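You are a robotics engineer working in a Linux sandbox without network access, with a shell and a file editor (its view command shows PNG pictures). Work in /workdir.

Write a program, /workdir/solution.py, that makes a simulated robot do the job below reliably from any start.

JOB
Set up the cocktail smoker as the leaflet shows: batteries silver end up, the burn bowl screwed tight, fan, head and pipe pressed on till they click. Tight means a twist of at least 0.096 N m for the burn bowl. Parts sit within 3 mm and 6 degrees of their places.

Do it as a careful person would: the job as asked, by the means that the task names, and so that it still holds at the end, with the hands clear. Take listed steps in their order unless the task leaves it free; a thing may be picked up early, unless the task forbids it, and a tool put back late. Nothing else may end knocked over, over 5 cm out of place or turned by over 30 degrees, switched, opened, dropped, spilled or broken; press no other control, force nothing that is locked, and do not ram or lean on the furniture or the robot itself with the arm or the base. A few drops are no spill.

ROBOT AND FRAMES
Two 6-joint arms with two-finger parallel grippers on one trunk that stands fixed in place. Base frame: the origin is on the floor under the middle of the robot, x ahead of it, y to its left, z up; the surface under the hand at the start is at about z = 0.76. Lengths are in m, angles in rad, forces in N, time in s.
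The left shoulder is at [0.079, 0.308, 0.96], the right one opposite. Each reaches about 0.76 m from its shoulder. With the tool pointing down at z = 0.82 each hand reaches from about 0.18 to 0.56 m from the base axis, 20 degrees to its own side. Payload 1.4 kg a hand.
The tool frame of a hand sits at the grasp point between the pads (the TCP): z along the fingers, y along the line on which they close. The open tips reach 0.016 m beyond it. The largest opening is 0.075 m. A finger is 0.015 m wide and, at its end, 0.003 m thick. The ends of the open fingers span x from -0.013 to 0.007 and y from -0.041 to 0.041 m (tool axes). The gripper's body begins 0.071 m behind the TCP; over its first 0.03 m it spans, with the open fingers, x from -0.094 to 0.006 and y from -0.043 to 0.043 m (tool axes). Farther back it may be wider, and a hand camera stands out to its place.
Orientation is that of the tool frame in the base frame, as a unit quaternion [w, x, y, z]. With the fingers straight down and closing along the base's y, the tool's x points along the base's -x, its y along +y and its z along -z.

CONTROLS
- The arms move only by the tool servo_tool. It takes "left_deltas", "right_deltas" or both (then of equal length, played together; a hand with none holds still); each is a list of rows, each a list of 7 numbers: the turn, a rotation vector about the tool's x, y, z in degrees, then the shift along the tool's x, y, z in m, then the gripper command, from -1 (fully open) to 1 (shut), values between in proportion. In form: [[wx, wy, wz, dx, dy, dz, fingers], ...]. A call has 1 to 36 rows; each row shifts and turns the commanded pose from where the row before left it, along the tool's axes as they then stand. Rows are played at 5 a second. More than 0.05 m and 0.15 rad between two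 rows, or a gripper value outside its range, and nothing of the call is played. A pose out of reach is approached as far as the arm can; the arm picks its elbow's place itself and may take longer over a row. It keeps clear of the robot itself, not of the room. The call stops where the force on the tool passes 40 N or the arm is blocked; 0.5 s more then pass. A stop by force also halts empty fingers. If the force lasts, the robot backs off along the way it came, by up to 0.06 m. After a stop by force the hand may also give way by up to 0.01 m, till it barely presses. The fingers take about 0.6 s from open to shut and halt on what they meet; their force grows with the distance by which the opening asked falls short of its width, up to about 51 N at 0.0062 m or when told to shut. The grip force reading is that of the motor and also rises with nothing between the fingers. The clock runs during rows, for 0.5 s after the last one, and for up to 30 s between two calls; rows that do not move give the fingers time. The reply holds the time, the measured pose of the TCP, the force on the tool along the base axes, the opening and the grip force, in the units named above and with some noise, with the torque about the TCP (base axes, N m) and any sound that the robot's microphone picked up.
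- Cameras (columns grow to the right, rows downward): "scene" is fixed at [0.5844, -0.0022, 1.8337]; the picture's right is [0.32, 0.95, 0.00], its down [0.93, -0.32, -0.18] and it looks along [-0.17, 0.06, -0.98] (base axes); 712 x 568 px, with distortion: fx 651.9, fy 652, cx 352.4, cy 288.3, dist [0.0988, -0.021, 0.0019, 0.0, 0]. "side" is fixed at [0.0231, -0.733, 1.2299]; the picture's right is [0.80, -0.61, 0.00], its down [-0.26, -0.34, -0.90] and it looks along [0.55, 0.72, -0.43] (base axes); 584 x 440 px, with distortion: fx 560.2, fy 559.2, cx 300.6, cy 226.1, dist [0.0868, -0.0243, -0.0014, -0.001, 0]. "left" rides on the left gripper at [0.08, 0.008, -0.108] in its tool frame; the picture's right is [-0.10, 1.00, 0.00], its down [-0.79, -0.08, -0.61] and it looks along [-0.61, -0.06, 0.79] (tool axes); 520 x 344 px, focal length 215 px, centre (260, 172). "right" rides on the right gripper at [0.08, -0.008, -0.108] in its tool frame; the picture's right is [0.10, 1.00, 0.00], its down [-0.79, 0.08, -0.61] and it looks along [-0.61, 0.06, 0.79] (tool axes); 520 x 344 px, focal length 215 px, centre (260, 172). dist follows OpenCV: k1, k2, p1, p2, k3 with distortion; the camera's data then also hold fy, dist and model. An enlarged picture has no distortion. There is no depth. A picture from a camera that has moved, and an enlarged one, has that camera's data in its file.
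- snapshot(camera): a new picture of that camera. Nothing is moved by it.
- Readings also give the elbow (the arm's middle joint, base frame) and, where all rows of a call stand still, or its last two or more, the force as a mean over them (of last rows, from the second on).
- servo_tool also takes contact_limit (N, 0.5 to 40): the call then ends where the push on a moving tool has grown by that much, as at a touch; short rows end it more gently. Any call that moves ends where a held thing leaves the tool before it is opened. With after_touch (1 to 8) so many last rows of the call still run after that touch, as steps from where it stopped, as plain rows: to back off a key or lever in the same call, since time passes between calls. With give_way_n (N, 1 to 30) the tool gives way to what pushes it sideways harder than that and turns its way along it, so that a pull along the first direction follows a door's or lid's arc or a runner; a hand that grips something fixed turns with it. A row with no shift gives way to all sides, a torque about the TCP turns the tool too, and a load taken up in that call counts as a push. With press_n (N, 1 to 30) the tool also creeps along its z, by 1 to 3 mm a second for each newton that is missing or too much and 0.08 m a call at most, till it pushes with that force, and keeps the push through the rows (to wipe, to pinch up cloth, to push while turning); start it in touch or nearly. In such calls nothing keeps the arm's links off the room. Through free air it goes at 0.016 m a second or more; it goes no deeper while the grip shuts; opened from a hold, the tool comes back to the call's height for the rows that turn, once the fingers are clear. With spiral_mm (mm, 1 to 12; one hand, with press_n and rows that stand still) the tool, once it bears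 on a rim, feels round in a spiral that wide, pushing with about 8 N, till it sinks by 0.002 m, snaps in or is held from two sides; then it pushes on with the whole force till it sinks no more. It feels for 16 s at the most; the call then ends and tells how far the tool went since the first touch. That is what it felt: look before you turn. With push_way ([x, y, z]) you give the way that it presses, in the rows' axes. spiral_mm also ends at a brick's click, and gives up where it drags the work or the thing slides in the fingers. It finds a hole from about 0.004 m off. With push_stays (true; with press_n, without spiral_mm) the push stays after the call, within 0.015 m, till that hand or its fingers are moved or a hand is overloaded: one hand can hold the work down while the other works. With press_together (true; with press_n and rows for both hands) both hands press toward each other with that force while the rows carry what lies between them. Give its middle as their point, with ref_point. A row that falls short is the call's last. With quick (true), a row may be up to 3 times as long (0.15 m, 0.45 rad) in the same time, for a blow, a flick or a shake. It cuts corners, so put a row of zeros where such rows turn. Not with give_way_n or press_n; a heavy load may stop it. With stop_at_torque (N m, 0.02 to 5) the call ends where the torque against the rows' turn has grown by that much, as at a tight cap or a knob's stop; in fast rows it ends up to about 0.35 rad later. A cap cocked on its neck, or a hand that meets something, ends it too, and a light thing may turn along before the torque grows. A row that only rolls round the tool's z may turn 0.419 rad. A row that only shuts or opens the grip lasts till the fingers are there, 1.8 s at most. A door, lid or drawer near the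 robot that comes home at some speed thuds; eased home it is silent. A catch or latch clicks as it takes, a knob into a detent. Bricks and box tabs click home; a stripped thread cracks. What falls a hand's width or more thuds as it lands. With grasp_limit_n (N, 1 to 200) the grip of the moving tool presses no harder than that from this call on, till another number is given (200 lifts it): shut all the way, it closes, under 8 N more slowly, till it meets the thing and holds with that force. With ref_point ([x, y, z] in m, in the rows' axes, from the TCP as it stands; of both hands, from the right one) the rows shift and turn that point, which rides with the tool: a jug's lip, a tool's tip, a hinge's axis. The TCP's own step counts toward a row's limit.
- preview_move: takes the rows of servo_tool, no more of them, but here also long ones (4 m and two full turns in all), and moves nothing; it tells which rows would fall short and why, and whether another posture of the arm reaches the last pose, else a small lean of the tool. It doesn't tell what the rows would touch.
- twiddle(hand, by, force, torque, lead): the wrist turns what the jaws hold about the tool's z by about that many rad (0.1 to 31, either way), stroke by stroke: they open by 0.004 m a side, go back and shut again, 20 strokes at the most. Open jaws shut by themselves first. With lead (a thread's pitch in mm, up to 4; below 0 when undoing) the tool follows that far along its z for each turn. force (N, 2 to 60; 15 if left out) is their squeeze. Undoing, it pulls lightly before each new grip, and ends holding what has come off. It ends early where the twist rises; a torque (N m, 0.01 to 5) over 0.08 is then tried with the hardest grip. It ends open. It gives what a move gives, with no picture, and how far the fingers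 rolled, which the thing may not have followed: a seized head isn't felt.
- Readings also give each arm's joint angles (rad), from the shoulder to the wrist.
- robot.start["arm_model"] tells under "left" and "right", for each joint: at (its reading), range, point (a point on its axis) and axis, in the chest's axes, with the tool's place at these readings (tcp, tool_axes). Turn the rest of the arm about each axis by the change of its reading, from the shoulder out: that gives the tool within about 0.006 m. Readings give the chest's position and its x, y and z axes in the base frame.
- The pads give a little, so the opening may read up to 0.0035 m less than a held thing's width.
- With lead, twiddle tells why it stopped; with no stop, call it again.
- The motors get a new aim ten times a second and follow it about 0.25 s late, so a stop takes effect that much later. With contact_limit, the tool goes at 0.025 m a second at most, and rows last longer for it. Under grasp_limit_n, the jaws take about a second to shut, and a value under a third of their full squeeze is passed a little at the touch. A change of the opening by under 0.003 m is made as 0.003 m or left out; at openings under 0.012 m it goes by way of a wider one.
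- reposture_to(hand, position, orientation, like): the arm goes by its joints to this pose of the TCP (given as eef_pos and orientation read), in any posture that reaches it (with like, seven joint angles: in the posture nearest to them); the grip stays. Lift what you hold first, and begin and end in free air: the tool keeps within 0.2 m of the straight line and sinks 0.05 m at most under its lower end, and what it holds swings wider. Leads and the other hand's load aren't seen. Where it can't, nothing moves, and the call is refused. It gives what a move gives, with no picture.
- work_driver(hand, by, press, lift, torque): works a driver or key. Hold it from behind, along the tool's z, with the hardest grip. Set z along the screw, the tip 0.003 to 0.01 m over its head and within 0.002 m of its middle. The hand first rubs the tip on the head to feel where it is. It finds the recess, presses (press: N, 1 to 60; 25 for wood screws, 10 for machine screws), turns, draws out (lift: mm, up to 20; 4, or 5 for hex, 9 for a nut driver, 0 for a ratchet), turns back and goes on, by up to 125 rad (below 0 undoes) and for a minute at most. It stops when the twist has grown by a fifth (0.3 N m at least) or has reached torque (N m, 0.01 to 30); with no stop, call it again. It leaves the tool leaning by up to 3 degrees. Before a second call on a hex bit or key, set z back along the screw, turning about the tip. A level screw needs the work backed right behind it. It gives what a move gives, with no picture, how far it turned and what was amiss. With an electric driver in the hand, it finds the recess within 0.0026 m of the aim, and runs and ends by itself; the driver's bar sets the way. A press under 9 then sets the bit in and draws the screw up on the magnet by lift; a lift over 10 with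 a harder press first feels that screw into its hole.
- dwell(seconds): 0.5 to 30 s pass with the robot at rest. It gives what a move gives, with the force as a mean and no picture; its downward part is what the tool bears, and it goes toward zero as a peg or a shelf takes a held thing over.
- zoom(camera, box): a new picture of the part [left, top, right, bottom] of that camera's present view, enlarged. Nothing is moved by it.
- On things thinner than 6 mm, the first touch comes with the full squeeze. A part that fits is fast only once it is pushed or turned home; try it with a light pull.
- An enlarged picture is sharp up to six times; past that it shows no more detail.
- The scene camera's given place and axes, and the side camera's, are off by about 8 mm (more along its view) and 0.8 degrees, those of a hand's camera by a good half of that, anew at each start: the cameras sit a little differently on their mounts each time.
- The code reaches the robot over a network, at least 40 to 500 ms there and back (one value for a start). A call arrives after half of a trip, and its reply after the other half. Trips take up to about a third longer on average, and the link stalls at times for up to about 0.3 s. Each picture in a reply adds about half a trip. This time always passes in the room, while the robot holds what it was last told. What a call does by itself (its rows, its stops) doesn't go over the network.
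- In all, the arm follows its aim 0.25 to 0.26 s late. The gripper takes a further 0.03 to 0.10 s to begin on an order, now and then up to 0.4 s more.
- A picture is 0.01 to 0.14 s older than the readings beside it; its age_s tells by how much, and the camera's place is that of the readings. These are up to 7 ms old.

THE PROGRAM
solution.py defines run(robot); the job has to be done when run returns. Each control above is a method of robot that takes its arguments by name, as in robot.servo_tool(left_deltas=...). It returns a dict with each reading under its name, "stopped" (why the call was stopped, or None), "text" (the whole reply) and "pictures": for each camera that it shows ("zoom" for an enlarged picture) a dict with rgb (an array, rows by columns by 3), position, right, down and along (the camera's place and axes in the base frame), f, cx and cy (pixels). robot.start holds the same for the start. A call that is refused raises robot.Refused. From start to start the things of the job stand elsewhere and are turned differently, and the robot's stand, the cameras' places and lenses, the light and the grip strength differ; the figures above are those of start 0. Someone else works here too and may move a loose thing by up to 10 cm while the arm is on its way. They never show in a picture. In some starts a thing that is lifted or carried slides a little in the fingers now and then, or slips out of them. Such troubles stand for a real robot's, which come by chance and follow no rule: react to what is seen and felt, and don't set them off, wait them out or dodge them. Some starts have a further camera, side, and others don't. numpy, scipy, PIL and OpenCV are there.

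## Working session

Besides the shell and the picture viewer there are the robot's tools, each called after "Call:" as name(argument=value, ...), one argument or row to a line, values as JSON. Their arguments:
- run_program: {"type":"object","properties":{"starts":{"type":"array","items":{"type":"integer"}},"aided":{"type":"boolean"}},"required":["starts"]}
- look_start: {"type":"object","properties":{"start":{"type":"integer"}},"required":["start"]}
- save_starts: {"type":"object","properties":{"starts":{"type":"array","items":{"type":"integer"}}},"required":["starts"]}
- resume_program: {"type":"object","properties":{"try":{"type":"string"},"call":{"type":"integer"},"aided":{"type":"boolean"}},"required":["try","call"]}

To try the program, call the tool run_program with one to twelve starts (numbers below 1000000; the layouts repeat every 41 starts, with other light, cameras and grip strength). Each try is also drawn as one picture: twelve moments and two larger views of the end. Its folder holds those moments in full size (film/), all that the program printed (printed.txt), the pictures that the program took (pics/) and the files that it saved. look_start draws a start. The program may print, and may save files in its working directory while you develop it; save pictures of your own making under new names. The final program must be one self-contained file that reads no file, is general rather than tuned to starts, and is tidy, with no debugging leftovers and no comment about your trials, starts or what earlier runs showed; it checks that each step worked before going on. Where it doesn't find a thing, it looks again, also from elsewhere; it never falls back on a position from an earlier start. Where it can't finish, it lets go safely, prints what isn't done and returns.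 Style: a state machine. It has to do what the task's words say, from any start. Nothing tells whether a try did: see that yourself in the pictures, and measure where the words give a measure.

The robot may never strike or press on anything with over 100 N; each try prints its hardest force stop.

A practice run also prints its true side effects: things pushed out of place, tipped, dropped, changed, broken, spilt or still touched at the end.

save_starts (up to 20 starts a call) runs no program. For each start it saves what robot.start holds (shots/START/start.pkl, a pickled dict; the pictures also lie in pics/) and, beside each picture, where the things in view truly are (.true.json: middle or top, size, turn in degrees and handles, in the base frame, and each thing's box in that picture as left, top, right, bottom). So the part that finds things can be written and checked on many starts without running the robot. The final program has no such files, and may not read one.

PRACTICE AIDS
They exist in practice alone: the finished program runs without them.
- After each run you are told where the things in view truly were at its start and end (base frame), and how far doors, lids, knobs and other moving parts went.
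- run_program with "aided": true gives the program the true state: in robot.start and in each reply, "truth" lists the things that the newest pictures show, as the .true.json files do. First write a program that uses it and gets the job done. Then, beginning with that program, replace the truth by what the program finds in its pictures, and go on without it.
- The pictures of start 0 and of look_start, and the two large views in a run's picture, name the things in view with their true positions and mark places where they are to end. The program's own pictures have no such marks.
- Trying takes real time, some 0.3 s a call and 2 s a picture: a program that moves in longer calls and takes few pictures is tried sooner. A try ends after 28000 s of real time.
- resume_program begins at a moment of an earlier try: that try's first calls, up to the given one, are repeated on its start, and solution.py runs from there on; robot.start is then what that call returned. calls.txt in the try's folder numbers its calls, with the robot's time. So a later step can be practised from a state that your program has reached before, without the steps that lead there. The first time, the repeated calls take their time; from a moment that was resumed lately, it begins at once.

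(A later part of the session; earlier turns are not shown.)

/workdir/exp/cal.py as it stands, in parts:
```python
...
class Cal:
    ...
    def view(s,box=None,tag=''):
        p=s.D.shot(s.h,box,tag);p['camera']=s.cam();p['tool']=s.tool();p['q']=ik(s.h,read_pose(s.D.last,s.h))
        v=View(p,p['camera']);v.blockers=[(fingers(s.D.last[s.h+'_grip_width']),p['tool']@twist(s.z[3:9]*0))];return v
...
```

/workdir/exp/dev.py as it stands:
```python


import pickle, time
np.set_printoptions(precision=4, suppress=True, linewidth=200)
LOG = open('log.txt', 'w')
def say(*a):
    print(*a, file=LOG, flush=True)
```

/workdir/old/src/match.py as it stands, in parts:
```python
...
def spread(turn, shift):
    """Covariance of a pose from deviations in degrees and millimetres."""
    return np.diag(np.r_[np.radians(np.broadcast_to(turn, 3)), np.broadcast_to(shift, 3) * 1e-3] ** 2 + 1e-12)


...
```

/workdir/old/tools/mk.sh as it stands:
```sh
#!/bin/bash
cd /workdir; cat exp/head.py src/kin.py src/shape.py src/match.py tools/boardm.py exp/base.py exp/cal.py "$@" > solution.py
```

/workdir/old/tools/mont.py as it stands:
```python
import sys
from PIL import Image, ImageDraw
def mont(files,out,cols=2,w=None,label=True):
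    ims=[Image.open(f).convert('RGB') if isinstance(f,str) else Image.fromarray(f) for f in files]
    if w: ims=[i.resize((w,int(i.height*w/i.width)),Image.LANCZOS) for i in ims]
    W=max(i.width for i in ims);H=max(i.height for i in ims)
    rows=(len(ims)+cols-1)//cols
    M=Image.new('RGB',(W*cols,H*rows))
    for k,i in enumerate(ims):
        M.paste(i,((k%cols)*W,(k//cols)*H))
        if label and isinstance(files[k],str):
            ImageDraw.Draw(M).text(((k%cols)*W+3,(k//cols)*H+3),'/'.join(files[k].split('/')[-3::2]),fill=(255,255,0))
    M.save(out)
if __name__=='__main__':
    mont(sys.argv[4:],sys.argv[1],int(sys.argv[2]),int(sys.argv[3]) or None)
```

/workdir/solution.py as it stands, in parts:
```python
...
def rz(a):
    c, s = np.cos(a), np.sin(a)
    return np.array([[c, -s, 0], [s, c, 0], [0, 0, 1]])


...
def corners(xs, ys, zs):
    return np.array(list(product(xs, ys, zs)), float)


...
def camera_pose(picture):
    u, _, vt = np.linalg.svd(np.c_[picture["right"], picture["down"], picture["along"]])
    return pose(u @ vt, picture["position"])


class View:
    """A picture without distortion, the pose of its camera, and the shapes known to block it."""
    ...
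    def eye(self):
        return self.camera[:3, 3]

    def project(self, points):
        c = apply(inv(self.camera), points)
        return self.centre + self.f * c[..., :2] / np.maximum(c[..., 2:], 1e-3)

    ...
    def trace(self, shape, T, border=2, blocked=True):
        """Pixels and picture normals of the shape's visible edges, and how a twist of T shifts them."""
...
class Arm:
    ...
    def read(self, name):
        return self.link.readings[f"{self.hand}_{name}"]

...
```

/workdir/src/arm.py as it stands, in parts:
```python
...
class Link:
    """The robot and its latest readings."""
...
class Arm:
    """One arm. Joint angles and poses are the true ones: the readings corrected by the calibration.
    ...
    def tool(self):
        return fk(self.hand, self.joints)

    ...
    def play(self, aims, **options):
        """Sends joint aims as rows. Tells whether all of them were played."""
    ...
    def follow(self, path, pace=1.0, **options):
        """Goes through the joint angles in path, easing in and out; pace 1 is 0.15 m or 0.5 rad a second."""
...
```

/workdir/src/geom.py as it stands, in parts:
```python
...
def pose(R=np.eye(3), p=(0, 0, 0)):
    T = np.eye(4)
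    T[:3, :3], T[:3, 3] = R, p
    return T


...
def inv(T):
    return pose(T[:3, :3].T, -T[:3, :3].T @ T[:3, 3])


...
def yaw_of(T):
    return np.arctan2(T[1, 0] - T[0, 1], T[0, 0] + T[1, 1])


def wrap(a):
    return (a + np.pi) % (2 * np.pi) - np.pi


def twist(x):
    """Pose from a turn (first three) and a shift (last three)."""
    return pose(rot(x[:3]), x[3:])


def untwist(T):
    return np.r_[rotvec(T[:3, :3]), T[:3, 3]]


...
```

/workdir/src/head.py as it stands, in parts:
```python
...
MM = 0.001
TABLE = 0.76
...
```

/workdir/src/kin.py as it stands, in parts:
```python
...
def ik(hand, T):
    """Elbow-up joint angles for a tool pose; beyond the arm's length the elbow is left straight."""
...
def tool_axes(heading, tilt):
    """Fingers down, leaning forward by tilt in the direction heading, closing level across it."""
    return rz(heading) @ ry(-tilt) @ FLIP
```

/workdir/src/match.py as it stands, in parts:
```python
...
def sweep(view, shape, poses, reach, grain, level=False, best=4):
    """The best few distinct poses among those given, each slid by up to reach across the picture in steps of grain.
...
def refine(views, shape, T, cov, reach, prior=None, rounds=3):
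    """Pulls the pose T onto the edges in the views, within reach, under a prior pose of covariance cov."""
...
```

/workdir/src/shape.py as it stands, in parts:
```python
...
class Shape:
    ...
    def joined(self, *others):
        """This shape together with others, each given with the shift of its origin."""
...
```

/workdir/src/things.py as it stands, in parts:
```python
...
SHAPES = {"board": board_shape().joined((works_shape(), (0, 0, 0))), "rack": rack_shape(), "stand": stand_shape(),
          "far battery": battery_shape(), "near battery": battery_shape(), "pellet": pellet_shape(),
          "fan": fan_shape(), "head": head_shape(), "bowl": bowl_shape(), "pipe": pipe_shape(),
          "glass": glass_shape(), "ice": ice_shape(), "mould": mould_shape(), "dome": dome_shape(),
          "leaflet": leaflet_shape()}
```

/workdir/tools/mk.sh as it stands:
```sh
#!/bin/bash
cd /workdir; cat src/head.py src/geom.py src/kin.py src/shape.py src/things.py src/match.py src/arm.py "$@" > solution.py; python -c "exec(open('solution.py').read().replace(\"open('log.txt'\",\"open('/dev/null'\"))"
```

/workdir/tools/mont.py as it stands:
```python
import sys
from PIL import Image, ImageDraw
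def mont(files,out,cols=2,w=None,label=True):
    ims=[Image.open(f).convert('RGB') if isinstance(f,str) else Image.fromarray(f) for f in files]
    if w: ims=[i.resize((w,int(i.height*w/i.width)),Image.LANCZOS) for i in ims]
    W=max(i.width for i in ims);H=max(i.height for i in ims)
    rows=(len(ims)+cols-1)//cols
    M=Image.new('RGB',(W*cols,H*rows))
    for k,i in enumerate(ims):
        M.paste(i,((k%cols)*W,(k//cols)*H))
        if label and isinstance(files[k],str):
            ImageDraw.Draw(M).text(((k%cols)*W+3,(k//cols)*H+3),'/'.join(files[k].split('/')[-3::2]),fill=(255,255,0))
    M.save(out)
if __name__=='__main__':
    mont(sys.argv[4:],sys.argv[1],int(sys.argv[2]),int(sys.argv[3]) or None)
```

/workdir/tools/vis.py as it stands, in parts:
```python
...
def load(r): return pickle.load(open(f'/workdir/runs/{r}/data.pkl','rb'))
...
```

```bash
cd /workdir && cat runs/003_start0/solution.py | tail -40; ls runs/003_start0 runs/005_start0; head -c 3000 runs/003_start0/log.txt
```

```text
import numpy as np, time, pickle
from scipy.spatial.transform import Rotation as Rot
def run(robot):
    print([a for a in dir(robot) if not a.startswith('__')])
    def show(tag,r,t0):
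        print(tag,'t',r['t'],'real',round(time.time()-t0,2),r['right_eef_pos'],r['right_orientation'],r['right_force'],r['right_joint angles'],r['stopped'],list(r['pictures']))
    z=[0,0,0,0,0,0,-1]
    t0=time.time(); r=robot.servo_tool(right_deltas=[z]); show('zero',r,t0); print(r['text']); print(r.keys())
    for i in range(2):
        t0=time.time(); r=robot.servo_tool(right_deltas=[z]*3); show('zero',r,t0)
    for i in range(3):
        t0=time.time(); r=robot.servo_tool(right_deltas=[[0,0,0,-.02,0,0,-1]]*2); show('fwd40',r,t0)
    t0=time.time(); r=robot.dwell(seconds=2); show('dwell',r,t0)
    for ax in (0,1,2):
      for sg in (1,-1):
        for i in range(6):
            d=[0,0,0,0,0,0,-1]; d[3+ax]=sg*.002
            t0=time.time(); r=robot.servo_tool(right_deltas=[d]); show(f'{ax} {sg*2}mm',r,t0)
    t0=time.time(); r=robot.preview_move(right_deltas=[[0,0,0,-.2,0,0,-1]]); print(r, time.time()-t0)
    t0=time.time(); r=robot.snapshot(camera='right'); print(r['text'],r.keys(), time.time()-t0)
    t0=time.time(); r=robot.zoom(camera='right',box=[200,120,320,200]); print(r['text'],r.keys(), time.time()-t0,{k:(v if k!='rgb' else v.shape) for k,v in r['pictures']['zoom'].items()})
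    t0=time.time(); r=robot.zoom(camera='right',box=[100,100,200,300]); print(r['text'],r.keys(), time.time()-t0,{k:(v if k!='rgb' else v.shape) for k,v in r['pictures']['zoom'].items()})
    t0=time.time(); r=robot.zoom(camera='right',box=[0,0,520,344]); print(r['text'],r.keys(), time.time()-t0,{k:(v if k!='rgb' else v.shape) for k,v in r['pictures']['zoom'].items()})
runs/003_start0:
calls.txt
film
film.png
pics
printed.txt
solution.py

runs/005_start0:
calls.txt
data.pkl
film
film.png
log.txt
pics
printed.txt
solution.pyhead: cannot open 'runs/003_start0/log.txt' for reading: No such file or directory
```

```bash
cd /workdir && grep -E "^(zero|fwd|dwell|[012] -?2mm)" runs/003_start0/printed.txt | cut -c1-190; cat runs/007_start1/log.txt | head -22;  cat runs/007_start5/log.txt | head -22
```

```text
zero t 0.8 real 0.48 [0.319, -0.2309, 0.9889] [-0.002, 0.001, 1.0, 0.003] [-0.2, 0.1, -0.1] [0.22, 0.148, 0.0, 1.63, 1.365, 1.564, 0.223] None []
zero t 2.1 real 0.62 [0.319, -0.2309, 0.9889] [-0.002, 0.001, 1.0, 0.003] [-1.1, -0.8, -0.3] [0.22, 0.148, 0.0, 1.63, 1.365, 1.564, 0.223] None []
zero t 3.3 real 0.61 [0.319, -0.2309, 0.9889] [-0.002, 0.001, 1.0, 0.003] [-0.3, 0.1, -0.3] [0.22, 0.148, 0.0, 1.63, 1.365, 1.564, 0.223] None []
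fwd40 t 4.3 real 0.58 [0.3574, -0.2298, 0.989] [0.0, 0.001, 1.0, 0.004] [-3.9, -0.3, -1.3] [0.199, 0.295, 0.0, 1.45, 1.396, 1.564, 0.201] None []
fwd40 t 5.4 real 0.55 [0.3972, -0.2298, 0.9897] [0.001, 0.001, 1.0, 0.004] [-3.6, 0.0, -1.6] [0.178, 0.459, 0.0, 1.218, 1.461, 1.564, 0.18] None []
fwd40 t 6.4 real 0.84 [0.4266, -0.2294, 0.9895] [0.003, 0.002, 1.0, 0.004] [-2.4, -0.3, -1.3] [0.168, 0.595, 0.0, 1.011, 1.529, 1.564, 0.171] None []
dwell t 9.0 real 1.24 [0.4267, -0.2294, 0.9895] [0.004, 0.002, 1.0, 0.003] [-3.7, -0.4, -1.0] [0.168, 0.595, 0.0, 1.011, 1.529, 1.564, 0.171] None []
0 2mm t 9.8 real 0.46 [0.4264, -0.2296, 0.9891] [0.003, 0.002, 1.0, 0.004] [2.3, 0.4, 0.7] [0.168, 0.593, 0.0, 1.014, 1.527, 1.564, 0.169] None []
0 2mm t 10.7 real 0.45 [0.4244, -0.2297, 0.9868] [-0.002, 0.001, 1.0, 0.002] [2.3, 0.0, 1.0] [0.168, 0.593, 0.0, 1.028, 1.524, 1.564, 0.171] None []
0 2mm t 11.5 real 0.68 [0.4223, -0.2298, 0.9835] [-0.006, 0.001, 1.0, 0.002] [3.7, 1.0, 1.5] [0.168, 0.588, 0.0, 1.047, 1.517, 1.564, 0.171] None []
0 2mm t 12.3 real 0.46 [0.4205, -0.2303, 0.9845] [-0.005, 0.001, 1.0, 0.002] [3.6, -0.2, 1.0] [0.168, 0.578, 0.0, 1.061, 1.513, 1.564, 0.171] None []
0 2mm t 13.2 real 0.46 [0.419, -0.2304, 0.9839] [-0.005, 0.001, 1.0, 0.002] [2.3, -0.4, 0.6] [0.168, 0.571, 0.0, 1.075, 1.506, 1.564, 0.171] None []
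0 2mm t 14.0 real 0.45 [0.4161, -0.2304, 0.9841] [-0.005, 0.001, 1.0, 0.002] [2.4, 1.0, 0.3] [0.169, 0.557, 0.0, 1.094, 1.499, 1.564, 0.171] None []
0 -2mm t 14.8 real 0.47 [0.4162, -0.2308, 0.9841] [-0.006, 0.001, 1.0, 0.002] [-0.8, 0.1, -0.8] [0.168, 0.559, 0.0, 1.094, 1.501, 1.564, 0.169] None []
0 -2mm t 15.7 real 0.46 [0.419, -0.2308, 0.9868] [0.0, 0.002, 1.0, 0.003] [-3.4, -0.9, -1.4] [0.168, 0.56, 0.0, 1.079, 1.503, 1.564, 0.169] None []
0 -2mm t 16.5 real 0.67 [0.4212, -0.2303, 0.9901] [0.004, 0.002, 1.0, 0.004] [-0.6, 0.2, -0.2] [0.168, 0.564, 0.0, 1.058, 1.51, 1.564, 0.169] None []
0 -2mm t 17.4 real 0.51 [0.4228, -0.23, 0.9896] [0.003, 0.001, 1.0, 0.003] [-3.3, -1.2, -1.6] [0.168, 0.572, 0.0, 1.045, 1.515, 1.564, 0.171] None []
0 -2mm t 18.3 real 0.47 [0.4252, -0.2297, 0.9894] [0.004, 0.002, 1.0, 0.003] [-3.1, -0.2, -1.1] [0.168, 0.583, 0.0, 1.03, 1.518, 1.564, 0.169] None []
0 -2mm t 19.1 real 0.46 [0.4274, -0.2294, 0.9888] [0.004, 0.001, 1.0, 0.004] [-3.0, -0.3, -1.2] [0.168, 0.595, 0.0, 1.014, 1.524, 1.564, 0.169] None []
1 2mm t 19.9 real 0.48 [0.4266, -0.2284, 0.9887] [0.003, 0.0, 1.0, 0.004] [-2.7, -0.4, -1.2] [0.169, 0.595, 0.0, 1.014, 1.525, 1.564, 0.171] None []
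1 2mm t 20.8 real 0.48 [0.4264, -0.2278, 0.9892] [0.004, 0.0, 1.0, 0.003] [-2.2, -0.3, -0.9] [0.171, 0.595, 0.0, 1.012, 1.527, 1.564, 0.171] None []
1 2mm t 21.6 real 0.68 [0.4269, -0.2269, 0.9886] [0.004, 0.001, 1.0, 0.003] [-2.0, -1.5, -2.1] [0.173, 0.597, 0.0, 1.009, 1.527, 1.564, 0.175] None []
1 2mm t 22.4 real 0.48 [0.4265, -0.2246, 0.9887] [0.003, 0.0, 1.0, 0.003] [-2.1, -0.6, -0.6] [0.18, 0.599, 0.0, 1.009, 1.527, 1.564, 0.18] None []
1 2mm t 23.2 real 0.45 [0.427, -0.2229, 0.9896] [0.003, 0.0, 1.0, 0.004] [-3.9, -0.9, -2.0] [0.182, 0.602, 0.0, 1.0, 1.531, 1.564, 0.183] None []
1 2mm t 24.1 real 0.45 [0.4272, -0.2205, 0.9894] [0.003, 0.0, 1.0, 0.004] [-2.5, -1.4, -1.6] [0.188, 0.604, 0.0, 0.997, 1.532, 1.564, 0.188] None []
1 -2mm t 24.9 real 0.47 [0.4275, -0.2213, 0.9893] [0.004, 0.001, 1.0, 0.004] [-0.2, 0.4, -2.0] [0.187, 0.604, 0.0, 0.997, 1.532, 1.564, 0.188] None []
1 -2mm t 25.7 real 0.47 [0.4276, -0.2225, 0.9894] [0.004, 0.001, 1.0, 0.004] [-0.2, -0.8, -0.5] [0.183, 0.604, 0.0, 0.997, 1.531, 1.564, 0.187] None []
1 -2mm t 26.6 real 0.46 [0.4276, -0.2231, 0.9892] [0.003, 0.001, 1.0, 0.004] [-1.1, 0.2, -0.2] [0.182, 0.604, 0.0, 0.997, 1.532, 1.564, 0.183] None []
1 -2mm t 27.4 real 0.71 [0.4279, -0.2246, 0.9893] [0.004, 0.001, 1.0, 0.004] [-0.8, 0.7, -0.1] [0.178, 0.604, 0.0, 0.998, 1.531, 1.564, 0.18] None []
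1 -2mm t 28.2 real 0.47 [0.4283, -0.2266, 0.9892] [0.004, 0.001, 1.0, 0.004] [-0.4, 0.2, -0.5] [0.173, 0.604, 0.0, 0.998, 1.531, 1.564, 0.175] None []
1 -2mm t 29.0 real 0.47 [0.4286, -0.229, 0.989] [0.003, 0.002, 1.0, 0.004] [1.0, 0.5, 0.3] [0.168, 0.604, 0.0, 0.998, 1.531, 1.564, 0.171] None []
2 2mm t 29.9 real 0.46 [0.4277, -0.2291, 0.9866] [0.001, 0.002, 1.0, 0.004] [2.0, 1.0, -0.6] [0.168, 0.602, 0.0, 1.011, 1.525, 1.564, 0.171] None []
2 2mm t 30.7 real 0.46 [0.4276, -0.2294, 0.9839] [0.0, 0.002, 1.0, 0.004] [2.0, 0.8, 0.8] [0.168, 0.602, 0.0, 1.023, 1.517, 1.564, 0.169] None []
2 2mm t 31.5 real 0.46 [0.4282, -0.2294, 0.9831] [0.001, 0.002, 1.0, 0.004] [0.8, 0.5, 0.7] [0.168, 0.602, 0.0, 1.026, 1.511, 1.564, 0.169] None []
2 2mm t 32.4 real 0.44 [0.4281, -0.2297, 0.9795] [-0.001, 0.001, 1.0, 0.003] [0.5, -0.1, 0.4] [0.166, 0.602, 0.0, 1.042, 1.499, 1.564, 0.169] None []
2 2mm t 33.2 real 0.65 [0.4281, -0.2296, 0.9774] [-0.001, 0.001, 1.0, 0.003] [0.7, 0.4, 1.6] [0.166, 0.6, 0.0, 1.051, 1.491, 1.564, 0.169] None []
2 2mm t 34.0 real 0.44 [0.4276, -0.2295, 0.9742] [-0.003, 0.001, 1.0, 0.002] [2.3, 0.9, 0.8] [0.168, 0.6, 0.0, 1.066, 1.48, 1.564, 0.169] None []
2 -2mm t 34.9 real 0.42 [0.4274, -0.2296, 0.9743] [-0.003, 0.001, 1.0, 0.003] [-0.6, -0.1, -0.2] [0.166, 0.6, 0.0, 1.065, 1.482, 1.564, 0.169] None []
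2 -2mm t 35.7 real 0.42 [0.4273, -0.2299, 0.9757] [-0.003, 0.001, 1.0, 0.003] [-1.1, -0.5, -1.7] [0.166, 0.602, 0.0, 1.058, 1.489, 1.564, 0.169] None []
2 -2mm t 36.5 real 0.41 [0.4273, -0.2296, 0.9771] [-0.003, 0.001, 1.0, 0.003] [-0.4, -0.1, -1.3] [0.166, 0.602, 0.0, 1.051, 1.494, 1.564, 0.169] None []
2 -2mm t 37.3 real 0.42 [0.4269, -0.2298, 0.9802] [-0.004, 0.001, 1.0, 0.003] [-2.3, -0.6, -1.5] [0.166, 0.602, 0.0, 1.04, 1.504, 1.564, 0.169] None []
2 -2mm t 38.2 real 0.45 [0.4268, -0.2298, 0.982] [-0.003, 0.001, 1.0, 0.003] [-1.3, 0.5, -1.0] [0.166, 0.602, 0.0, 1.031, 1.513, 1.564, 0.169] None []
2 -2mm t 39.0 real 0.65 [0.4271, -0.2298, 0.9845] [-0.002, 0.001, 1.0, 0.003] [-1.7, 0.6, -0.2] [0.166, 0.602, 0.0, 1.019, 1.522, 1.564, 0.169] None []
settle
    [-1.05 -0.14 -2.88] [ 0.5 -1.8 12.7 -8.3 -0.   3.2]
    [ 0.65 -0.34  0.52] [ 1.1 -0.1 -0.3 -2.1  6.6 -1.9]
    [-0.45 -1.54 -2.78] [-0.8  5.1 -2.   7.8  4.6  1.2]
    [ 1.45  0.76 -0.08] [-1.9  1.6  0.8 -8.5 -6.1 -0.3]
    [-0.25  0.06  1.22] [ 2.8 -0.6 -3.7  4.5  8.7  3.7]
settle
    [-0.51  1.47  0.78] [ -0.2   0.4  -4.    3.3 -10.5  -2.4]
    [ 0.29 -0.73 -1.12] [ 0.7  4.2 -4.1  4.7  7.3  0.9]
    [-0.41  0.37  0.98] [-0.7 -6.2  8.3 -8.  -5.2  0.7]
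    [ 0.99 -0.33 -0.72] [-1.1  4.3 -4.1  1.1  2.   2.9]
    [-0.61  0.37 -0.62] [ 2.1 -2.3  6.5 -5.2  3.2  0.9]
down
    [-0.71  0.17 -0.92] [-2.1  1.3 -0.9  4.  -9.7  0.2]
up
    [-0.5  0.5  1.6] [ -1.    3.1 -13.9  15.8  -7.1   0.5]
settle
    [-0.81 -0.89 -1.09] [-0.9 -0.5  2.5  2.8 -0.4  0.1]
    [0.59 0.81 1.11] [ 2.   0.8 -3.6 -0.7  4.5  1.9]
    [-0.41  0.31  1.31] [-1.3  1.  -8.3  9.7 -7.5 -2.3]
    [ 0.49 -0.99 -1.19] [-1.  -0.4  5.8 -6.1  2.9 -2.1]
    [-0.31  0.21  1.01] [ -0.1   3.  -10.9  12.3  -2.4  -0.5]
settle
    [-0.15 -0.24 -0.38] [ 1.3 -1.3  4.  -3.1  6.   3.3]
    [0.25 0.36 0.42] [ 0.5  0.2 -1.1 -0.8  0.3  0.3]
    [-0.45 -0.64 -3.78] [-1.1  5.2  2.4  1.5 -0.2  4.7]
    [ 0.45 -0.44 -3.08] [-1.1  3.8  4.9 -5.7 -0.  -0.4]
    [ 0.55 -0.84  4.22] [-1.5 -6.6 -2.7  1.3  0.7 -2.6]
settle
    [-1.71  2.27 -2.02] [ 3.2 -0.   6.6 -4.2 -6.2  1.7]
    [-0.21  1.17  0.38] [  1.6   5.4 -12.1  11.3  -2.   -1.1]
    [ 1.09  0.07 -0.72] [ 0.7  2.5  0.5 -5.4  4.6 -1.2]
    [-0.41 -0.03 -0.72] [-0.3  0.1  1.6  0.1 -2.7 -3.2]
    [-0.11  0.37 -2.42] [ 1.4  1.2  7.5 -7.9  3.   2.6]
down
    [1.79 0.37 2.28] [ -1.2   5.  -15.6   8.9  -0.8  -0.9]
up
    [0.9 0.2 0.6] [-0.8  3.8 -8.1  4.3 -1.1 -0.3]
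settle
    [1.69 0.51 3.31] [ -0.9   1.4 -11.7   3.7  -0.5   0.7]
    [-1.31  0.21 -3.29] [ 1.9  0.2 10.2 -5.2  2.1  4. ]
    [0.49 0.41 0.31] [-1.6  1.6 -3.3  0.6 -6.6 -3.2]
    [ 0.49 -0.39  1.21] [-0.3 -2.1  0.4 -2.   2.2 -1.7]
    [0.09 0.81 0.71] [ 1.2  2.1 -6.1  4.2 -0.5 -0.7]
```

```bash
cd /workdir && cat > exp/e5.py <<'E'
def run(robot):
    L=Link(robot);h='right';a=Arm(L,h)
    P=np.array([.53,-.06,.98]);T0=pose(tool_axes(.3,.75),P);q=ik(h,T0)
    a.follow(np.linspace(a.joints,q,20))
    back=np.array([1,-1,1,1,1,1])*.035
    def rep(tag,parts,n=7):
        say(tag);E=[]
        for k in range(n):
            a.play([q-back*p for p in parts]);E.append((a.joints-q)*1e3);say('   ',np.round(E[-1],1),np.round((a.tool[:3,3]-P)*1e3,1))
        say('  sd',np.round(np.std(E,0),1))
    rep('A',(1,1,.4,.15,.05,0,0))
    rep('hold',(0,0,0),3)
    rep('B',(1,1,.4,.15,.05,0,0,0,0,0,0,0))
    rep('C',(1,1,*np.linspace(.9,0,14),0))
    rep('D',(1,1,1,0,0))
    say('creep')
    a.play([q-back]*3)
    for p in np.linspace(1,0,24):
        a.play([q-back*p]*2);say('   ',np.round((a.joints-q+back*p)*1e3,1))
E
tools/mk.sh exp/dev.py exp/e5.py
```

```text
(no output)
```

Call:
run_program(
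  starts=[0],
)

```text
start 0: the program ran to its end; ended at 108 s after 57 calls; force stops 0; side effects: none; picture: runs/008_start0/film.png
truly, at the start (base frame, m): battery middle [0.517, -0.176, 0.799], turned -90.0 degrees; battery middle [0.516, -0.228, 0.799], turned -90.0 degrees; oak pellet middle [0.516, -0.28, 0.789], turned -90.0 degrees; rocks glass middle [0.466, 0.255, 0.792], turned -93.0 degrees; ice ball middle [0.486, 0.369, 0.783], turned -103.0 degrees; smoke dome middle [0.651, 0.307, 0.825], turned -105.0 degrees; fan wheel middle [0.439, -0.176, 0.767], turned -88.0 degrees; smoker head middle [0.402, -0.26, 0.782], turned -96.0 degrees; burn bowl middle [0.377, -0.368, 0.773], turned -105.0 degrees; smoke pipe middle [0.623, -0.338, 0.815], turned 72.0 degrees; parts holder middle [0.516, -0.228, 0.774], turned -90.0 degrees; ice mould middle [0.486, 0.369, 0.765], turned -103.0 degrees; smoker board middle [0.546, 0.009, 0.806], turned -94.0 degrees; parts holder middle [0.623, -0.339, 0.791], turned -108.0 degrees
truly, at the end (base frame, m): battery middle [0.517, -0.176, 0.799], turned -90.0 degrees; battery middle [0.516, -0.228, 0.799], turned -90.0 degrees; oak pellet middle [0.516, -0.28, 0.789], turned -90.0 degrees; rocks glass middle [0.466, 0.255, 0.792], turned -93.0 degrees; ice ball middle [0.486, 0.369, 0.783], turned -103.0 degrees; smoke dome middle [0.651, 0.307, 0.825], turned -105.0 degrees; fan wheel middle [0.439, -0.176, 0.767], turned -88.0 degrees; smoker head middle [0.402, -0.26, 0.782], turned -96.0 degrees; burn bowl middle [0.377, -0.368, 0.773], turned -105.0 degrees; smoke pipe middle [0.623, -0.338, 0.815], turned 72.0 degrees; smoker board middle [0.546, 0.009, 0.806], turned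 -94.0 degrees; leaflet middle [0.721, -0.013, 0.905], turned -95.0 degrees; parts holder middle [0.516, -0.228, 0.774], turned -90.0 degrees; ice mould middle [0.486, 0.369, 0.765], turned -103.0 degrees; parts holder middle [0.623, -0.339, 0.791], turned -108.0 degrees
```

```bash
cd /workdir && cat runs/008_start0/log.txt
```

```text
A
    [ -3.5  11.9   1.6 -12.4  -5.9  -3.1] [ 2.6  0.3 -5.1]
    [ -4.1  10.3   0.7 -12.5  -6.8  -1.4] [ 2.8  0.3 -4. ]
    [ -4.4  12.1  -1.9 -11.1  -7.5  -7.9] [ 3.2  0.1 -4.1]
    [ -4.3  13.   -2.1 -12.3  -7.   -1.6] [ 3.4  0.5 -4.3]
    [ -6.   13.9  -2.7  -9.2 -12.1  -9.5] [ 3.1 -0.1 -5. ]
    [ -4.6  14.4  -4.6 -10.8  -7.6  -8. ] [ 3.7  0.3 -4.3]
    [-4.4 17.1 -7.9 -2.9 -6.2 -9.6] [ 3.  -0.3 -5.4]
  sd [0.7 2.  2.9 3.2 1.9 3.4]
hold
    [-4.4 17.1 -7.9 -2.9 -6.2 -9.6] [ 3.  -0.3 -5.4]
    [-4.4 17.1 -7.9 -2.9 -6.2 -9.6] [ 3.  -0.3 -5.4]
    [-4.4 17.1 -7.9 -2.9 -6.2 -9.6] [ 3.  -0.3 -5.4]
  sd [0. 0. 0. 0. 0. 0.]
B
    [ -5.4  17.   -5.3  -6.5 -10.4  -9. ] [ 3.1  0.  -5.9]
    [ -6.1  13.1   0.2  -2.2 -10.4  -2.6] [ 1.3 -1.1 -6.6]
    [-7.4 17.2 -5.6 -1.8 -9.6 -6.4] [ 2.8 -1.4 -6.5]
    [ -4.6  13.   -0.4  -8.8  -5.8 -10.4] [ 2.7 -0.7 -5.4]
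    [ -7.7  14.2  -2.4  -9.9 -14.  -12.6] [ 3.5 -0.7 -5.2]
    [ -6.2  14.   -2.3 -10.4  -8.2 -11.3] [ 3.6 -0.8 -5. ]
    [ -8.6  15.7  -8.2  -8.1 -15.2 -11.2] [ 4.4 -0.5 -4. ]
  sd [1.3 1.6 2.8 3.3 3.  3.2]
C
    [ -6.6  18.4 -11.3  -8.2  -8.2  -7.7] [ 5.  -0.1 -4.1]
    [ -9.3  15.2  -6.8 -13.8 -15.6 -10.2] [ 5.3 -0.3 -3.5]
    [-6.3 17.8 -4.7 -5.2 -7.3 -8.8] [ 3.2 -1.1 -6.7]
    [ -8.7  23.1 -15.5   0.1  -9.6 -12.4] [ 4.8 -1.4 -6. ]
    [ -7.8  24.  -14.9  -1.3  -8.3  -9.9] [ 4.8 -1.  -6.5]
    [ -7.   27.7 -19.8  -3.6  -6.7 -10. ] [ 6.1 -0.1 -6.2]
    [ -7.5  29.  -19.7  -1.4  -8.8 -11.5] [ 5.7 -0.3 -7.2]
  sd [1.  4.8 5.5 4.5 2.7 1.5]
D
    [ -8.1  28.3 -16.8 -10.4  -9.5 -12.8] [ 6.9 -0.  -6.8]
    [ -8.1  26.1 -18.   -8.8  -7.5  -9.4] [ 6.9 -0.2 -5.4]
    [-6.4 24.3 -9.  -8.6 -5.1 -9.8] [ 4.9 -0.7 -7.9]
    [ -9.5  27.8 -11.   -9.7 -12.7 -14.3] [ 5.8 -0.9 -8.9]
    [-10.1  26.4 -18.2   1.9 -10.4 -11. ] [ 5.3 -1.8 -6.9]
    [ -8.4  31.3 -22.5  -2.4  -6.4 -11.3] [ 6.8 -0.7 -7.2]
    [ -7.8  26.4 -13.8  -8.4  -7.3 -10.6] [ 6.  -0.6 -7.2]
  sd [1.1 2.1 4.3 4.2 2.4 1.6]
creep
    [ 0.7 -0.6 -6.6  4.1  3.3 -4.4]
    [-0.8  0.9 -8.2  2.5  1.8 -5.9]
    [-2.4  1.8 -8.9  0.5 -2.3 -8.6]
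    [ -2.8   5.8 -13.6   4.7  -2.9 -10.8]
    [ -4.3   7.3 -15.6   3.6  -4.4 -12.3]
    [ -4.7   8.4 -16.5   1.9  -5.2 -13. ]
    [ -5.6   9.2 -16.5  -0.3  -6.2 -14.1]
    [ -6.7  11.6 -18.8  -0.1  -8.7 -16.8]
    [ -7.7  12.4 -19.9  -1.8 -11.7 -17.3]
    [ -9.1  15.4 -23.5   6.9  -9.9 -14.5]
    [ -8.7  14.4 -19.7   0.2  -8.9 -13.5]
    [-10.2  15.5 -20.7  -1.5 -10.4 -14.9]
    [-10.1  19.1 -26.4   1.8 -11.3 -14.6]
    [-10.3  19.6 -24.2  -0.5 -13.2 -16.7]
    [-10.6  20.9 -22.8  -2.8 -14.3 -17. ]
    [-10.   21.4 -17.3   0.8 -13.6 -11.6]
    [ -8.8  23.2 -19.1  -0.6 -13.3 -11.2]
    [ -9.9  24.8 -20.6  -2.1 -14.5 -12.3]
    [ -9.1  26.3 -22.5  -3.  -14.5 -12.2]
    [-10.9  27.6 -23.7  -4.7 -16.2 -13.8]
    [ -8.3  27.8 -20.2  -4.9  -7.6 -12.5]
    [ -8.9  25.9 -16.6  -8.1  -8.5 -13.3]
    [ -7.5  27.6 -19.2  -8.4  -8.  -12.6]
    [ -7.8  29.8 -22.    0.   -7.6  -8.1]
```

```bash
cd /workdir && cat > exp/e5.py <<'E'
def run(robot):
    L=Link(robot);h='right';a=Arm(L,h)
    P=np.array([.40,-.2,.98]);T0=pose(tool_axes(.3,.3),P);q=ik(h,T0)
    a.follow(np.linspace(a.joints,q,20))
    def rep(tag,rows,n=6):
        say(tag)
        for k in range(n):
            L.readings=robot.servo_tool(right_deltas=[[*map(float,r),-1] for r in rows]);say('   ',np.round(untwist(inv(T0)@a.tool)*1e3,1))
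    z=[[0]*6]
    rep('trans',[[0,0,0,.02,.02,.02],[0,0,0,-.02,-.02,-.02]]*16+z)
    rep('rot',[[4,4,4,0,0,0],[-4,-4,-4,0,0,0]]*16+z)
    rep('round',([[.344,.344,.344,0,0,0]]*10+[[-3.44,-3.44,-3.44,0,0,0]]+[[0,0,0,.00144,.00144,.00144]]*10+[[0,0,0,-.0144,-.0144,-.0144]])+z)
    D=twist(np.array([.07,0,0,0,.03,0]));r=lambda D:[*np.degrees(untwist(D)[:3]),*untwist(D)[3:]]
    rep('both',[r(D),r(inv(D))]*16+z,3)
    rep('calls',[[0,0,0,.02,.02,.02],[0,0,0,-.02,-.02,-.02]]+z,16)
E
tools/mk.sh exp/dev.py exp/e5.py
```

```text
(no output)
```

Call:
run_program(
  starts=[0],
)

```text
start 0: the program ran to its end; ended at 162 s after 38 calls; force stops 0; side effects: none; picture: runs/009_start0/film.png
truly, at the start (base frame, m): battery middle [0.517, -0.176, 0.799], turned -90.0 degrees; battery middle [0.516, -0.228, 0.799], turned -90.0 degrees; oak pellet middle [0.516, -0.28, 0.789], turned -90.0 degrees; rocks glass middle [0.466, 0.255, 0.792], turned -93.0 degrees; ice ball middle [0.486, 0.369, 0.783], turned -103.0 degrees; smoke dome middle [0.651, 0.307, 0.825], turned -105.0 degrees; fan wheel middle [0.439, -0.176, 0.767], turned -88.0 degrees; smoker head middle [0.402, -0.26, 0.782], turned -96.0 degrees; burn bowl middle [0.377, -0.368, 0.773], turned -105.0 degrees; smoke pipe middle [0.623, -0.338, 0.815], turned 72.0 degrees; parts holder middle [0.516, -0.228, 0.774], turned -90.0 degrees; ice mould middle [0.486, 0.369, 0.765], turned -103.0 degrees; smoker board middle [0.546, 0.009, 0.806], turned -94.0 degrees; parts holder middle [0.623, -0.339, 0.791], turned -108.0 degrees
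truly, at the end (base frame, m): battery middle [0.517, -0.176, 0.799], turned -90.0 degrees; battery middle [0.516, -0.228, 0.799], turned -90.0 degrees; oak pellet middle [0.516, -0.28, 0.789], turned -90.0 degrees; rocks glass middle [0.466, 0.255, 0.792], turned -93.0 degrees; ice ball middle [0.486, 0.369, 0.783], turned -103.0 degrees; smoke dome middle [0.651, 0.307, 0.825], turned -105.0 degrees; fan wheel middle [0.439, -0.176, 0.767], turned -88.0 degrees; smoker head middle [0.402, -0.26, 0.782], turned -96.0 degrees; burn bowl middle [0.377, -0.368, 0.773], turned -105.0 degrees; smoke pipe middle [0.623, -0.338, 0.815], turned 72.0 degrees; parts holder middle [0.516, -0.228, 0.774], turned -90.0 degrees; ice mould middle [0.486, 0.369, 0.765], turned -103.0 degrees; smoker board middle [0.546, 0.009, 0.806], turned -94.0 degrees; parts holder middle [0.623, -0.339, 0.791], turned -108.0 degrees; leaflet middle [0.721, -0.013, 0.905], turned -95.0 degrees
```

```bash
cd /workdir && cat runs/009_start0/log.txt
```

```text
trans
    [ 10.9 -12.8 -12.6  -3.2   1.1   0.1]
    [ 11.5 -14.8 -10.7  -4.    1.1  -0.8]
    [ 10.6 -10.9 -12.6  -3.6   0.1   1.6]
    [ 12.9 -12.5 -12.9  -4.    0.8   0.6]
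    [ 10.4  -8.9 -12.6  -3.8   1.    0.2]
    [ 10.4  -8.9 -12.6  -2.5   1.5   1.5]
rot
    [  8.6   1.2 -14.   -3.    0.9   5.2]
    [  8.    7.  -11.9  -3.5   1.5   4.7]
    [  8.3   5.1 -11.9  -3.7   1.    5.1]
    [ 8.1  9.2 -9.6 -3.7  1.   4.5]
    [  8.3   3.1 -13.9  -3.2   1.    4.9]
    [ 10.6   5.3 -10.3  -3.3   0.7   5.2]
round
    [  7.9 -15.5  -8.2  -4.2   0.4   0.2]
    [  9.6 -13.2  -8.4  -4.   -0.1  -0. ]
    [  6.7 -11.5 -12.   -4.   -0.7   1.2]
    [  7.3 -15.4 -12.1  -4.5  -1.4  -1. ]
    [  5.  -17.8 -16.   -5.6  -1.5  -1.8]
    [  3.9  -9.7 -15.6  -5.   -1.   -0.2]
both
    [  8.4 -11.1 -14.3  -5.8  -2.2  -0.1]
    [ 6.8 -7.4 -7.7 -6.2 -2.2  0.4]
    [  5.9  -5.6 -11.9  -5.9  -1.1   0.8]
calls
    [  1.7 -20.4 -13.5  -5.8  -0.5  -1.2]
    [  3.4 -18.2 -13.8  -5.2  -0.1  -2.1]
    [  3.1 -16.2 -13.8  -4.3  -0.2  -1.7]
    [  2.  -22.4 -13.6  -6.3   0.1  -2.5]
    [  2.8 -14.  -13.4  -5.8  -0.2   0.4]
    [  3.7 -18.2 -11.8  -5.1  -0.5  -1. ]
    [  2.  -22.4 -13.6  -5.7   0.2  -2.2]
    [  2.  -22.4 -13.6  -5.8  -0.2  -1.9]
    [  1.7 -20.4 -13.5  -6.5   0.   -0.4]
    [  2.5 -12.  -13.4  -5.    0.1  -0.5]
    [  3.7 -20.1 -13.8  -5.8  -0.9  -2.1]
    [  3.4 -18.2 -13.8  -5.6  -0.7  -2. ]
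    [  3.7 -20.1 -13.8  -6.1  -0.6  -2.4]
    [  3.7 -20.1 -13.8  -5.7  -0.9  -2.5]
    [  2.  -22.4 -13.6  -5.8   0.1  -2.4]
    [  3.7 -20.1 -13.8  -4.6  -0.7  -2.2]
```

```bash
cd /workdir && rm -f tools/{b1,b2,boardm,dat,err1,err2,fing,fitf,fitp,fitu,kfit,kin_test,partm,prof,show,stats,vis}.py exp/{base,cal,e1,e2,e3,head}.py
cat > tools/env.py <<'E'
import pickle,time,os,sys,json
for f in open('/workdir/src/ORDER').read().split():
    exec(compile(open('/workdir/src/'+f+'.py').read(),f+'.py','exec'))
sys.path.insert(0,'/workdir/tools')
from mont import mont
np.set_printoptions(precision=2,suppress=True,linewidth=200)
def draw(view,items,crop=None,size=None,pad=25):
    """items: (shape,T,colour)"""
    trs=[(view.trace(s,T),c) for s,T,c in items]
    im=np.uint8(np.clip(view.rgb,0,255));o=np.zeros(2);k=1
    if crop is not None:
        px=np.vstack([trs[i][0].pixels for i in crop])
        if len(px):
            c=(px.min(0)+px.max(0))/2;r=(px.max(0)-px.min(0)).max()/2+pad
            o=np.maximum(c-r,0).astype(int);e=(c+r).astype(int);im=im[o[1]:e[1],o[0]:e[0]]
    if size:
        k=size/max(im.shape[:2]);im=cv2.resize(im,None,fx=k,fy=k,interpolation=cv2.INTER_CUBIC if k>1 else cv2.INTER_AREA)
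    im=np.ascontiguousarray(im)
    for t,c in trs:
        for p in t.pixels:
            q=np.round((p-o+.5)*k-.5).astype(int)
            if 0<=q[0]<im.shape[1]-1 and 0<=q[1]<im.shape[0]-1: im[q[1]:q[1]+2,q[0]:q[0]+2]=c
    return im
NAMES={'oak pellet':'pellet','rocks glass':'glass','ice ball':'ice','smoke dome':'dome','fan wheel':'fan','smoker head':'head','burn bowl':'bowl','smoke pipe':'pipe','ice mould':'mould','smoker board':'board','leaflet':'leaflet'}
def true_poses(truth):
    out={};nb=0
    for t in truth:
        n=NAMES.get(t['name'])
        if t['name']=='battery': n=('near battery','far battery')[nb];nb+=1
        if t['name']=='parts holder': n='rack' if t['size'][2]<.04 else 'stand'
        if n is None: continue
        out[n]=pose(rz(np.radians(t['yaw']+(180 if n=='stand' else 0))),[*t['centre'][:2],t['foot_top_z'][0]])
    return out
E
echo head geom kin shape things match arm > src/ORDER
cat > tools/mk.sh <<'E'
#!/bin/bash
cd /workdir; cat $(for f in $(cat src/ORDER); do echo src/$f.py; done) "$@" > solution.py; python -c "exec(open('solution.py').read().replace(\"open('log.txt'\",\"open('/dev/null'\"))"
E
cat > tmp/t2.py <<'E'
exec(open('tools/env.py').read())
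for s in range(12):
    pics,sc,truth=pickle.load(open(f'runs/007_start{s}/data.pkl','rb'))
    v=View(sc,camera_pose(sc))
    roi=v.project(corners((.27,.8),(-.52,.55),(.76,)))
    print(s,sc['rgb'].shape,round(sc['f']),sc.get('dist'),[ (p['rgb'].shape[:2],round(p['f']),round(p['cx']),round(p['cy'])) for p,_ in pics[:2]],roi.min(0).round(),roi.max(0).round(), 'mm/px',round(1000*(v.eye[2]-.76)/sc['f'],2))
E
python tmp/t2.py; cat old/exp/cal.py
```

```text
0 (568, 712, 3) 652 [ 0.1  -0.02  0.    0.    0.  ] [((571, 712), 1965, 1037, 853), ((571, 712), 1914, 1022, 298)] [ -5. 129.] [719. 653.] mm/px 1.65
1 (568, 712, 3) 518 [ 0.1  -0.02  0.    0.    0.  ] [((571, 712), 1573, 1035, 853), ((571, 712), 1524, 1018, 298)] [165.  52.] [522. 586.] mm/px 2.17
2 (568, 712, 3) 509 [ 0.1  -0.02  0.    0.    0.  ] [((571, 712), 1549, 1035, 853), ((571, 712), 1499, 1017, 298)] [74. 74.] [591. 428.] mm/px 2.17
3 (568, 712, 3) 494 [ 0.1  -0.02  0.    0.    0.  ] [((571, 712), 1504, 1034, 852), ((571, 712), 1456, 1017, 298)] [70. 95.] [608. 574.] mm/px 2.16
4 (568, 712, 3) 572 [ 0.1  -0.02  0.    0.    0.  ] [((571, 712), 1732, 1036, 853), ((571, 712), 1681, 1020, 298)] [84. 15.] [665. 453.] mm/px 1.91
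5 (568, 712, 3) 474 [ 0.1  -0.02  0.    0.    0.  ] [((571, 712), 1447, 1034, 852), ((571, 712), 1398, 1016, 298)] [228.  95.] [545. 587.] mm/px 2.23
6 (568, 712, 3) 532 [ 0.1  -0.02  0.    0.    0.  ] [((571, 712), 1617, 1035, 853), ((571, 712), 1568, 1018, 298)] [38. 48.] [578. 599.] mm/px 1.91
7 (568, 712, 3) 755 [ 0.1  -0.02  0.    0.    0.  ] [((571, 712), 2268, 1039, 854), ((571, 712), 2215, 1025, 298)] [100.  72.] [693. 519.] mm/px 1.89
8 (568, 712, 3) 564 [ 0.1  -0.02  0.    0.    0.  ] [((571, 712), 1708, 1036, 853), ((571, 712), 1657, 1020, 298)] [ 31. 139.] [579. 393.] mm/px 1.94
9 (568, 712, 3) 642 [ 0.1  -0.02  0.    0.    0.  ] [((571, 712), 1935, 1037, 853), ((571, 712), 1884, 1022, 298)] [31. 21.] [734. 502.] mm/px 1.58
10 (568, 712, 3) 723 [ 0.1  -0.02  0.    0.    0.  ] [((571, 712), 2173, 1038, 854), ((571, 712), 2120, 1024, 298)] [38. 67.] [602. 463.] mm/px 1.99
11 (568, 712, 3) 570 [ 0.1  -0.02  0.    0.    0.  ] [((571, 712), 1728, 1036, 853), ((571, 712), 1677, 1020, 298)] [ 56. 114.] [675. 625.] mm/px 1.94
def coarse(v,s,B,reach=70):
    ax=unit(B[:3,3]-v.eye)
    c=sweep(v,s,[pose(rot(ax*a),B[:3,3]-rot(ax*a)@B[:3,3])@B for a in np.radians([-9,-6,-3,0,3,6,9])],reach)
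    return max([refine([v],s,T,spread(4,10),.008,rounds=4) for _,T in c],key=lambda f:f.support)
class Cal:
    def __init__(s,D,h,B):
        s.D,s.h,s.B0=D,h,B;s.z=np.zeros(15);s.obs=[]
        p=D.robot.start['pictures'][h];s.M=inv(read_pose(D.robot.start,h))@View(p).camera
    @property
    def B(s): return s.B0@pose(rz(s.z[0]),[s.z[1],s.z[2],0])
    def tool(s): return fk(s.h,ik(s.h,read_pose(s.D.last,s.h))+s.z[9:])
    def cam(s): return s.tool()@twist(s.z[3:9])@s.M
    def cmd(s,T):
        q=ik(s.h,T)
        if q is None: return None
        q=q-s.z[9:]
        if (q>Q_MAX-.03).any() or (q<Q_MIN+.03).any() or q[2]<FORE_BEND+.25: return None
        return fk(s.h,q)
    def view(s,box=None,tag=''):
        p=s.D.shot(s.h,box,tag);p['camera']=s.cam();p['tool']=s.tool();p['q']=ik(s.h,read_pose(s.D.last,s.h))
        v=View(p,p['camera']);v.blockers=[(fingers(s.D.last[s.h+'_grip_width']),p['tool']@twist(s.z[3:9]*0))];return v
    def at(s,X,zoom,tag=''):
        c=apply(inv(s.cam()),X);u=np.array([260,172])+215.4*c[:2]/c[2];w=np.array([260,172])/zoom
        u=np.clip(u,w,[520,344]-w);return s.view([*(u-w),*(u+w)],tag)
    def observe(s,sh):
        B=s.B;v=s.view(None,'calw');f=coarse(v,sh,B,50) if len(s.obs)<2 else refine([v],sh,B,spread(2,6),.008,rounds=4)
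        vs=[v,s.at(apply(f.pose,[.08,0,.05]),2.6,'calz'),s.at(apply(f.pose,[-.065,0,.02]),2.6,'calz')]
        f=refine(vs,sh,f.pose,spread(4,10),.004)
        say('cal',s.h,round(f.support,2),f.count,np.round(np.degrees(untwist(inv(B)@f.pose)[:3]),1),np.round(untwist(inv(B)@f.pose)[3:]*1e3,1))
        for p in s.D.pics[-3:]: p['fit']=f.pose
        if f.support>.6:
            s.obs.append((ik(s.h,read_pose(s.D.last,s.h)),inv(f.pose)@v.camera));s.solve()
    def solve(s):
        def res(z):
            out=[];Bt=s.B0@pose(rz(z[0]),[z[1],z[2],0])
            for q,CB in s.obs:
                x=untwist(inv(fk(s.h,q+z[9:])@twist(z[3:9]))@Bt@CB@inv(s.M));out+=list(np.degrees(x[:3])/.2)+list(x[3:]*1e3/.7)
            return np.r_[out,z[0]/.005,z[1:3]/.0005,z[3:6]/.008,z[6:9]/.004,z[9:15]/.1]
        s.z=least_squares(res,s.z).x
    def run(s,sh):
        h=s.h;tgt=apply(s.B,[.03*-SIDE[h],0,.03])
        for tilt,dh,back,up in[(10,0,.16,.17),(25,30,.12,.15),(20,-40,.12,.16),(30,0,.08,.14),(0,0,.22,.14)]:
            a=radial(h,tgt);p=tgt+[0,0,up]-back*np.array([np.cos(a+np.radians(dh)*.6),np.sin(a+np.radians(dh)*.6),0])
            T=s.cmd(pose(tool_axes(a+np.radians(dh),np.radians(tilt)),p))
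            if T is None: say('skip');continue
            s.D.joint(h,T,hold=2);s.observe(sh)
        say('z',h,np.round(np.degrees(s.z[3:6]),1),np.round(s.z[6:9]*1e3,1),np.round(np.degrees(s.z[9:]),1))
def park(D,h):
    p=[.18,.45*SIDE[h],1.0];D.joint(h,pose(tool_axes(radial(h,p),0),p))
def thing(tr,name,i=0):
    t=[t for t in tr if t['name']==name][i];return pose(rz(np.radians(t['yaw'])),[*t['centre'][:2],t['foot_top_z'][0]])
```

```bash
cd /workdir && cat >> src/match.py <<'E'


def mosaic(tiles):
    """One picture from enlarged parts of the same camera's view."""
    f = np.mean([tile["f"] for tile in tiles])
    spans = np.array([[(np.array(corner) - [t["cx"], t["cy"]]) * f / t["f"] for corner in ((0, 0), t["rgb"].shape[1::-1])]
                      for t in tiles])
    centre = -spans[:, 0].min(0)
    size = tuple(int(v) for v in spans[:, 1].max(0) + centre)
    rgb = np.zeros((size[1], size[0], 3), np.uint8)
    for tile, span in zip(tiles, spans):
        k = f / tile["f"]
        warp = np.c_[k * np.eye(2), span[0] + centre + (k - 1) / 2]
        cv2.warpAffine(tile["rgb"], warp, size, rgb, cv2.INTER_LINEAR, cv2.BORDER_TRANSPARENT)
    return {"rgb": rgb, "f": f, "cx": centre[0], "cy": centre[1]}
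E
cat > tmp/t3.py <<'E'
exec(open('tools/env.py').read())
RACKED=SHAPES['rack'].joined((SHAPES['near battery'],(-52,0,14)),(SHAPES['near battery'],(0,0,14)),(SHAPES['pellet'],(52,0,14)))
PIPED=SHAPES['stand'].joined((SHAPES['pipe'],(0,0,14)))
ICED=SHAPES['mould'].joined((SHAPES['ice'],(0,0,3)))
G={'board':(SHAPES['board'],360,6,5),'rack':(RACKED,360,8,4),'stand':(PIPED,360,8,4),'head':(SHAPES['head'],360,12,3),'dome':(SHAPES['dome'],1,1,3),'mould':(ICED,1,1,2),'glass':(SHAPES['glass'],1,1,2),'fan':(SHAPES['fan'],36,12,1.5),'bowl':(SHAPES['bowl'],1,1,1.5)}
ims=[]
for s in map(int,sys.argv[1:]):
    pics,sc,truth=pickle.load(open(f'runs/007_start{s}/data.pkl','rb'))
    v=View(mosaic([p for p,_ in pics]),camera_pose(sc));tp=true_poses(truth);items=[]
    d0=None
    for n,(sh,span,step,grain) in G.items():
        t0=time.time()
        w=.1 if span>1 else .06
        poses=[pose(rz(np.radians(a)),[x,y,TABLE]) for a in np.arange(0,span,step) for x in np.arange(.28+w,.8,2*w) for y in np.arange(-.55+w,.55,2*w)]
        c=sweep(v,sh,poses,w*1.1,grain*MM,True,8)
        fits=sorted([refine([v],sh,T,spread((.3,.3,6),(6,6,2)),.006,rounds=4) for T in c],key=lambda f:-f.support)
        e=[(f.pose[:3,3]-tp[n][:3,3])*1e3 for f in fits]
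        if d0 is None: d0=e[0]*[1,1,0]
        good=[np.linalg.norm(x-d0)<15 and (span<360 or abs(wrap(yaw_of(f.pose)-yaw_of(tp[n])))<.2) for x,f in zip(e,fits)]
        print(s,n,'%.1fs'%(time.time()-t0),(e[0]-d0).round(0),round(np.degrees(wrap(yaw_of(fits[0].pose)-yaw_of(tp[n])))),' '.join('%.2f%s'%(f.support,'*' if g else '') for f,g in list(zip(fits,good))[:6]),'' if good[0] else 'WRONG')
        items.append((sh,fits[0].pose,(255,0,255)))
    ims.append(draw(v,items,list(range(len(items))),1400))
mont(ims[:1],'tmp/a.png',1)
E
python tmp/t3.py 0 1
```

```text
0 board 4.6s [ 0.  0. -2.] -1 0.83* 0.29 0.25* 0.24 0.23 0.22 
0 rack 3.2s [-2. -0. -3.] -1 0.70* 0.59 0.51 0.40 0.39* 0.37 
0 stand 1.6s [-3. -0. -1.] 0 0.80* 0.80* 0.76 0.53 0.25 0.24 
0 head 1.8s [-3.  1. -1.] -1 0.65* 0.64* 0.62 0.55 0.50* 0.39 
0 dome 0.2s [5. 4. 0.] 105 0.52* 0.43 0.39 0.37 0.31 0.30 
0 mould 0.4s [ 2.  1. -1.] 103 0.87* 0.46 0.46 0.44 0.40 0.40 
0 glass 0.2s [ 2.  1. -2.] 93 0.54* 0.47 0.42 0.41 0.31 0.31 
0 fan 0.7s [-1.  1. -0.] 108 0.91* 0.91* 0.90* 0.36* 0.36* 0.33* 
0 bowl 0.2s [-3.  1. -1.] 105 0.84* 0.74 0.74 0.55* 0.48 0.41 
1 board 3.3s [ 0.  0. -6.] 0 0.77* 0.33 0.31 0.29 0.29 0.26 Traceback (most recent call last):
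  File "/workdir/tmp/t3.py", line 17, in <module>
    e=[(f.pose[:3,3]-tp[n][:3,3])*1e3 for f in fits]
                     ~~^^^
KeyError: 'rack'
```

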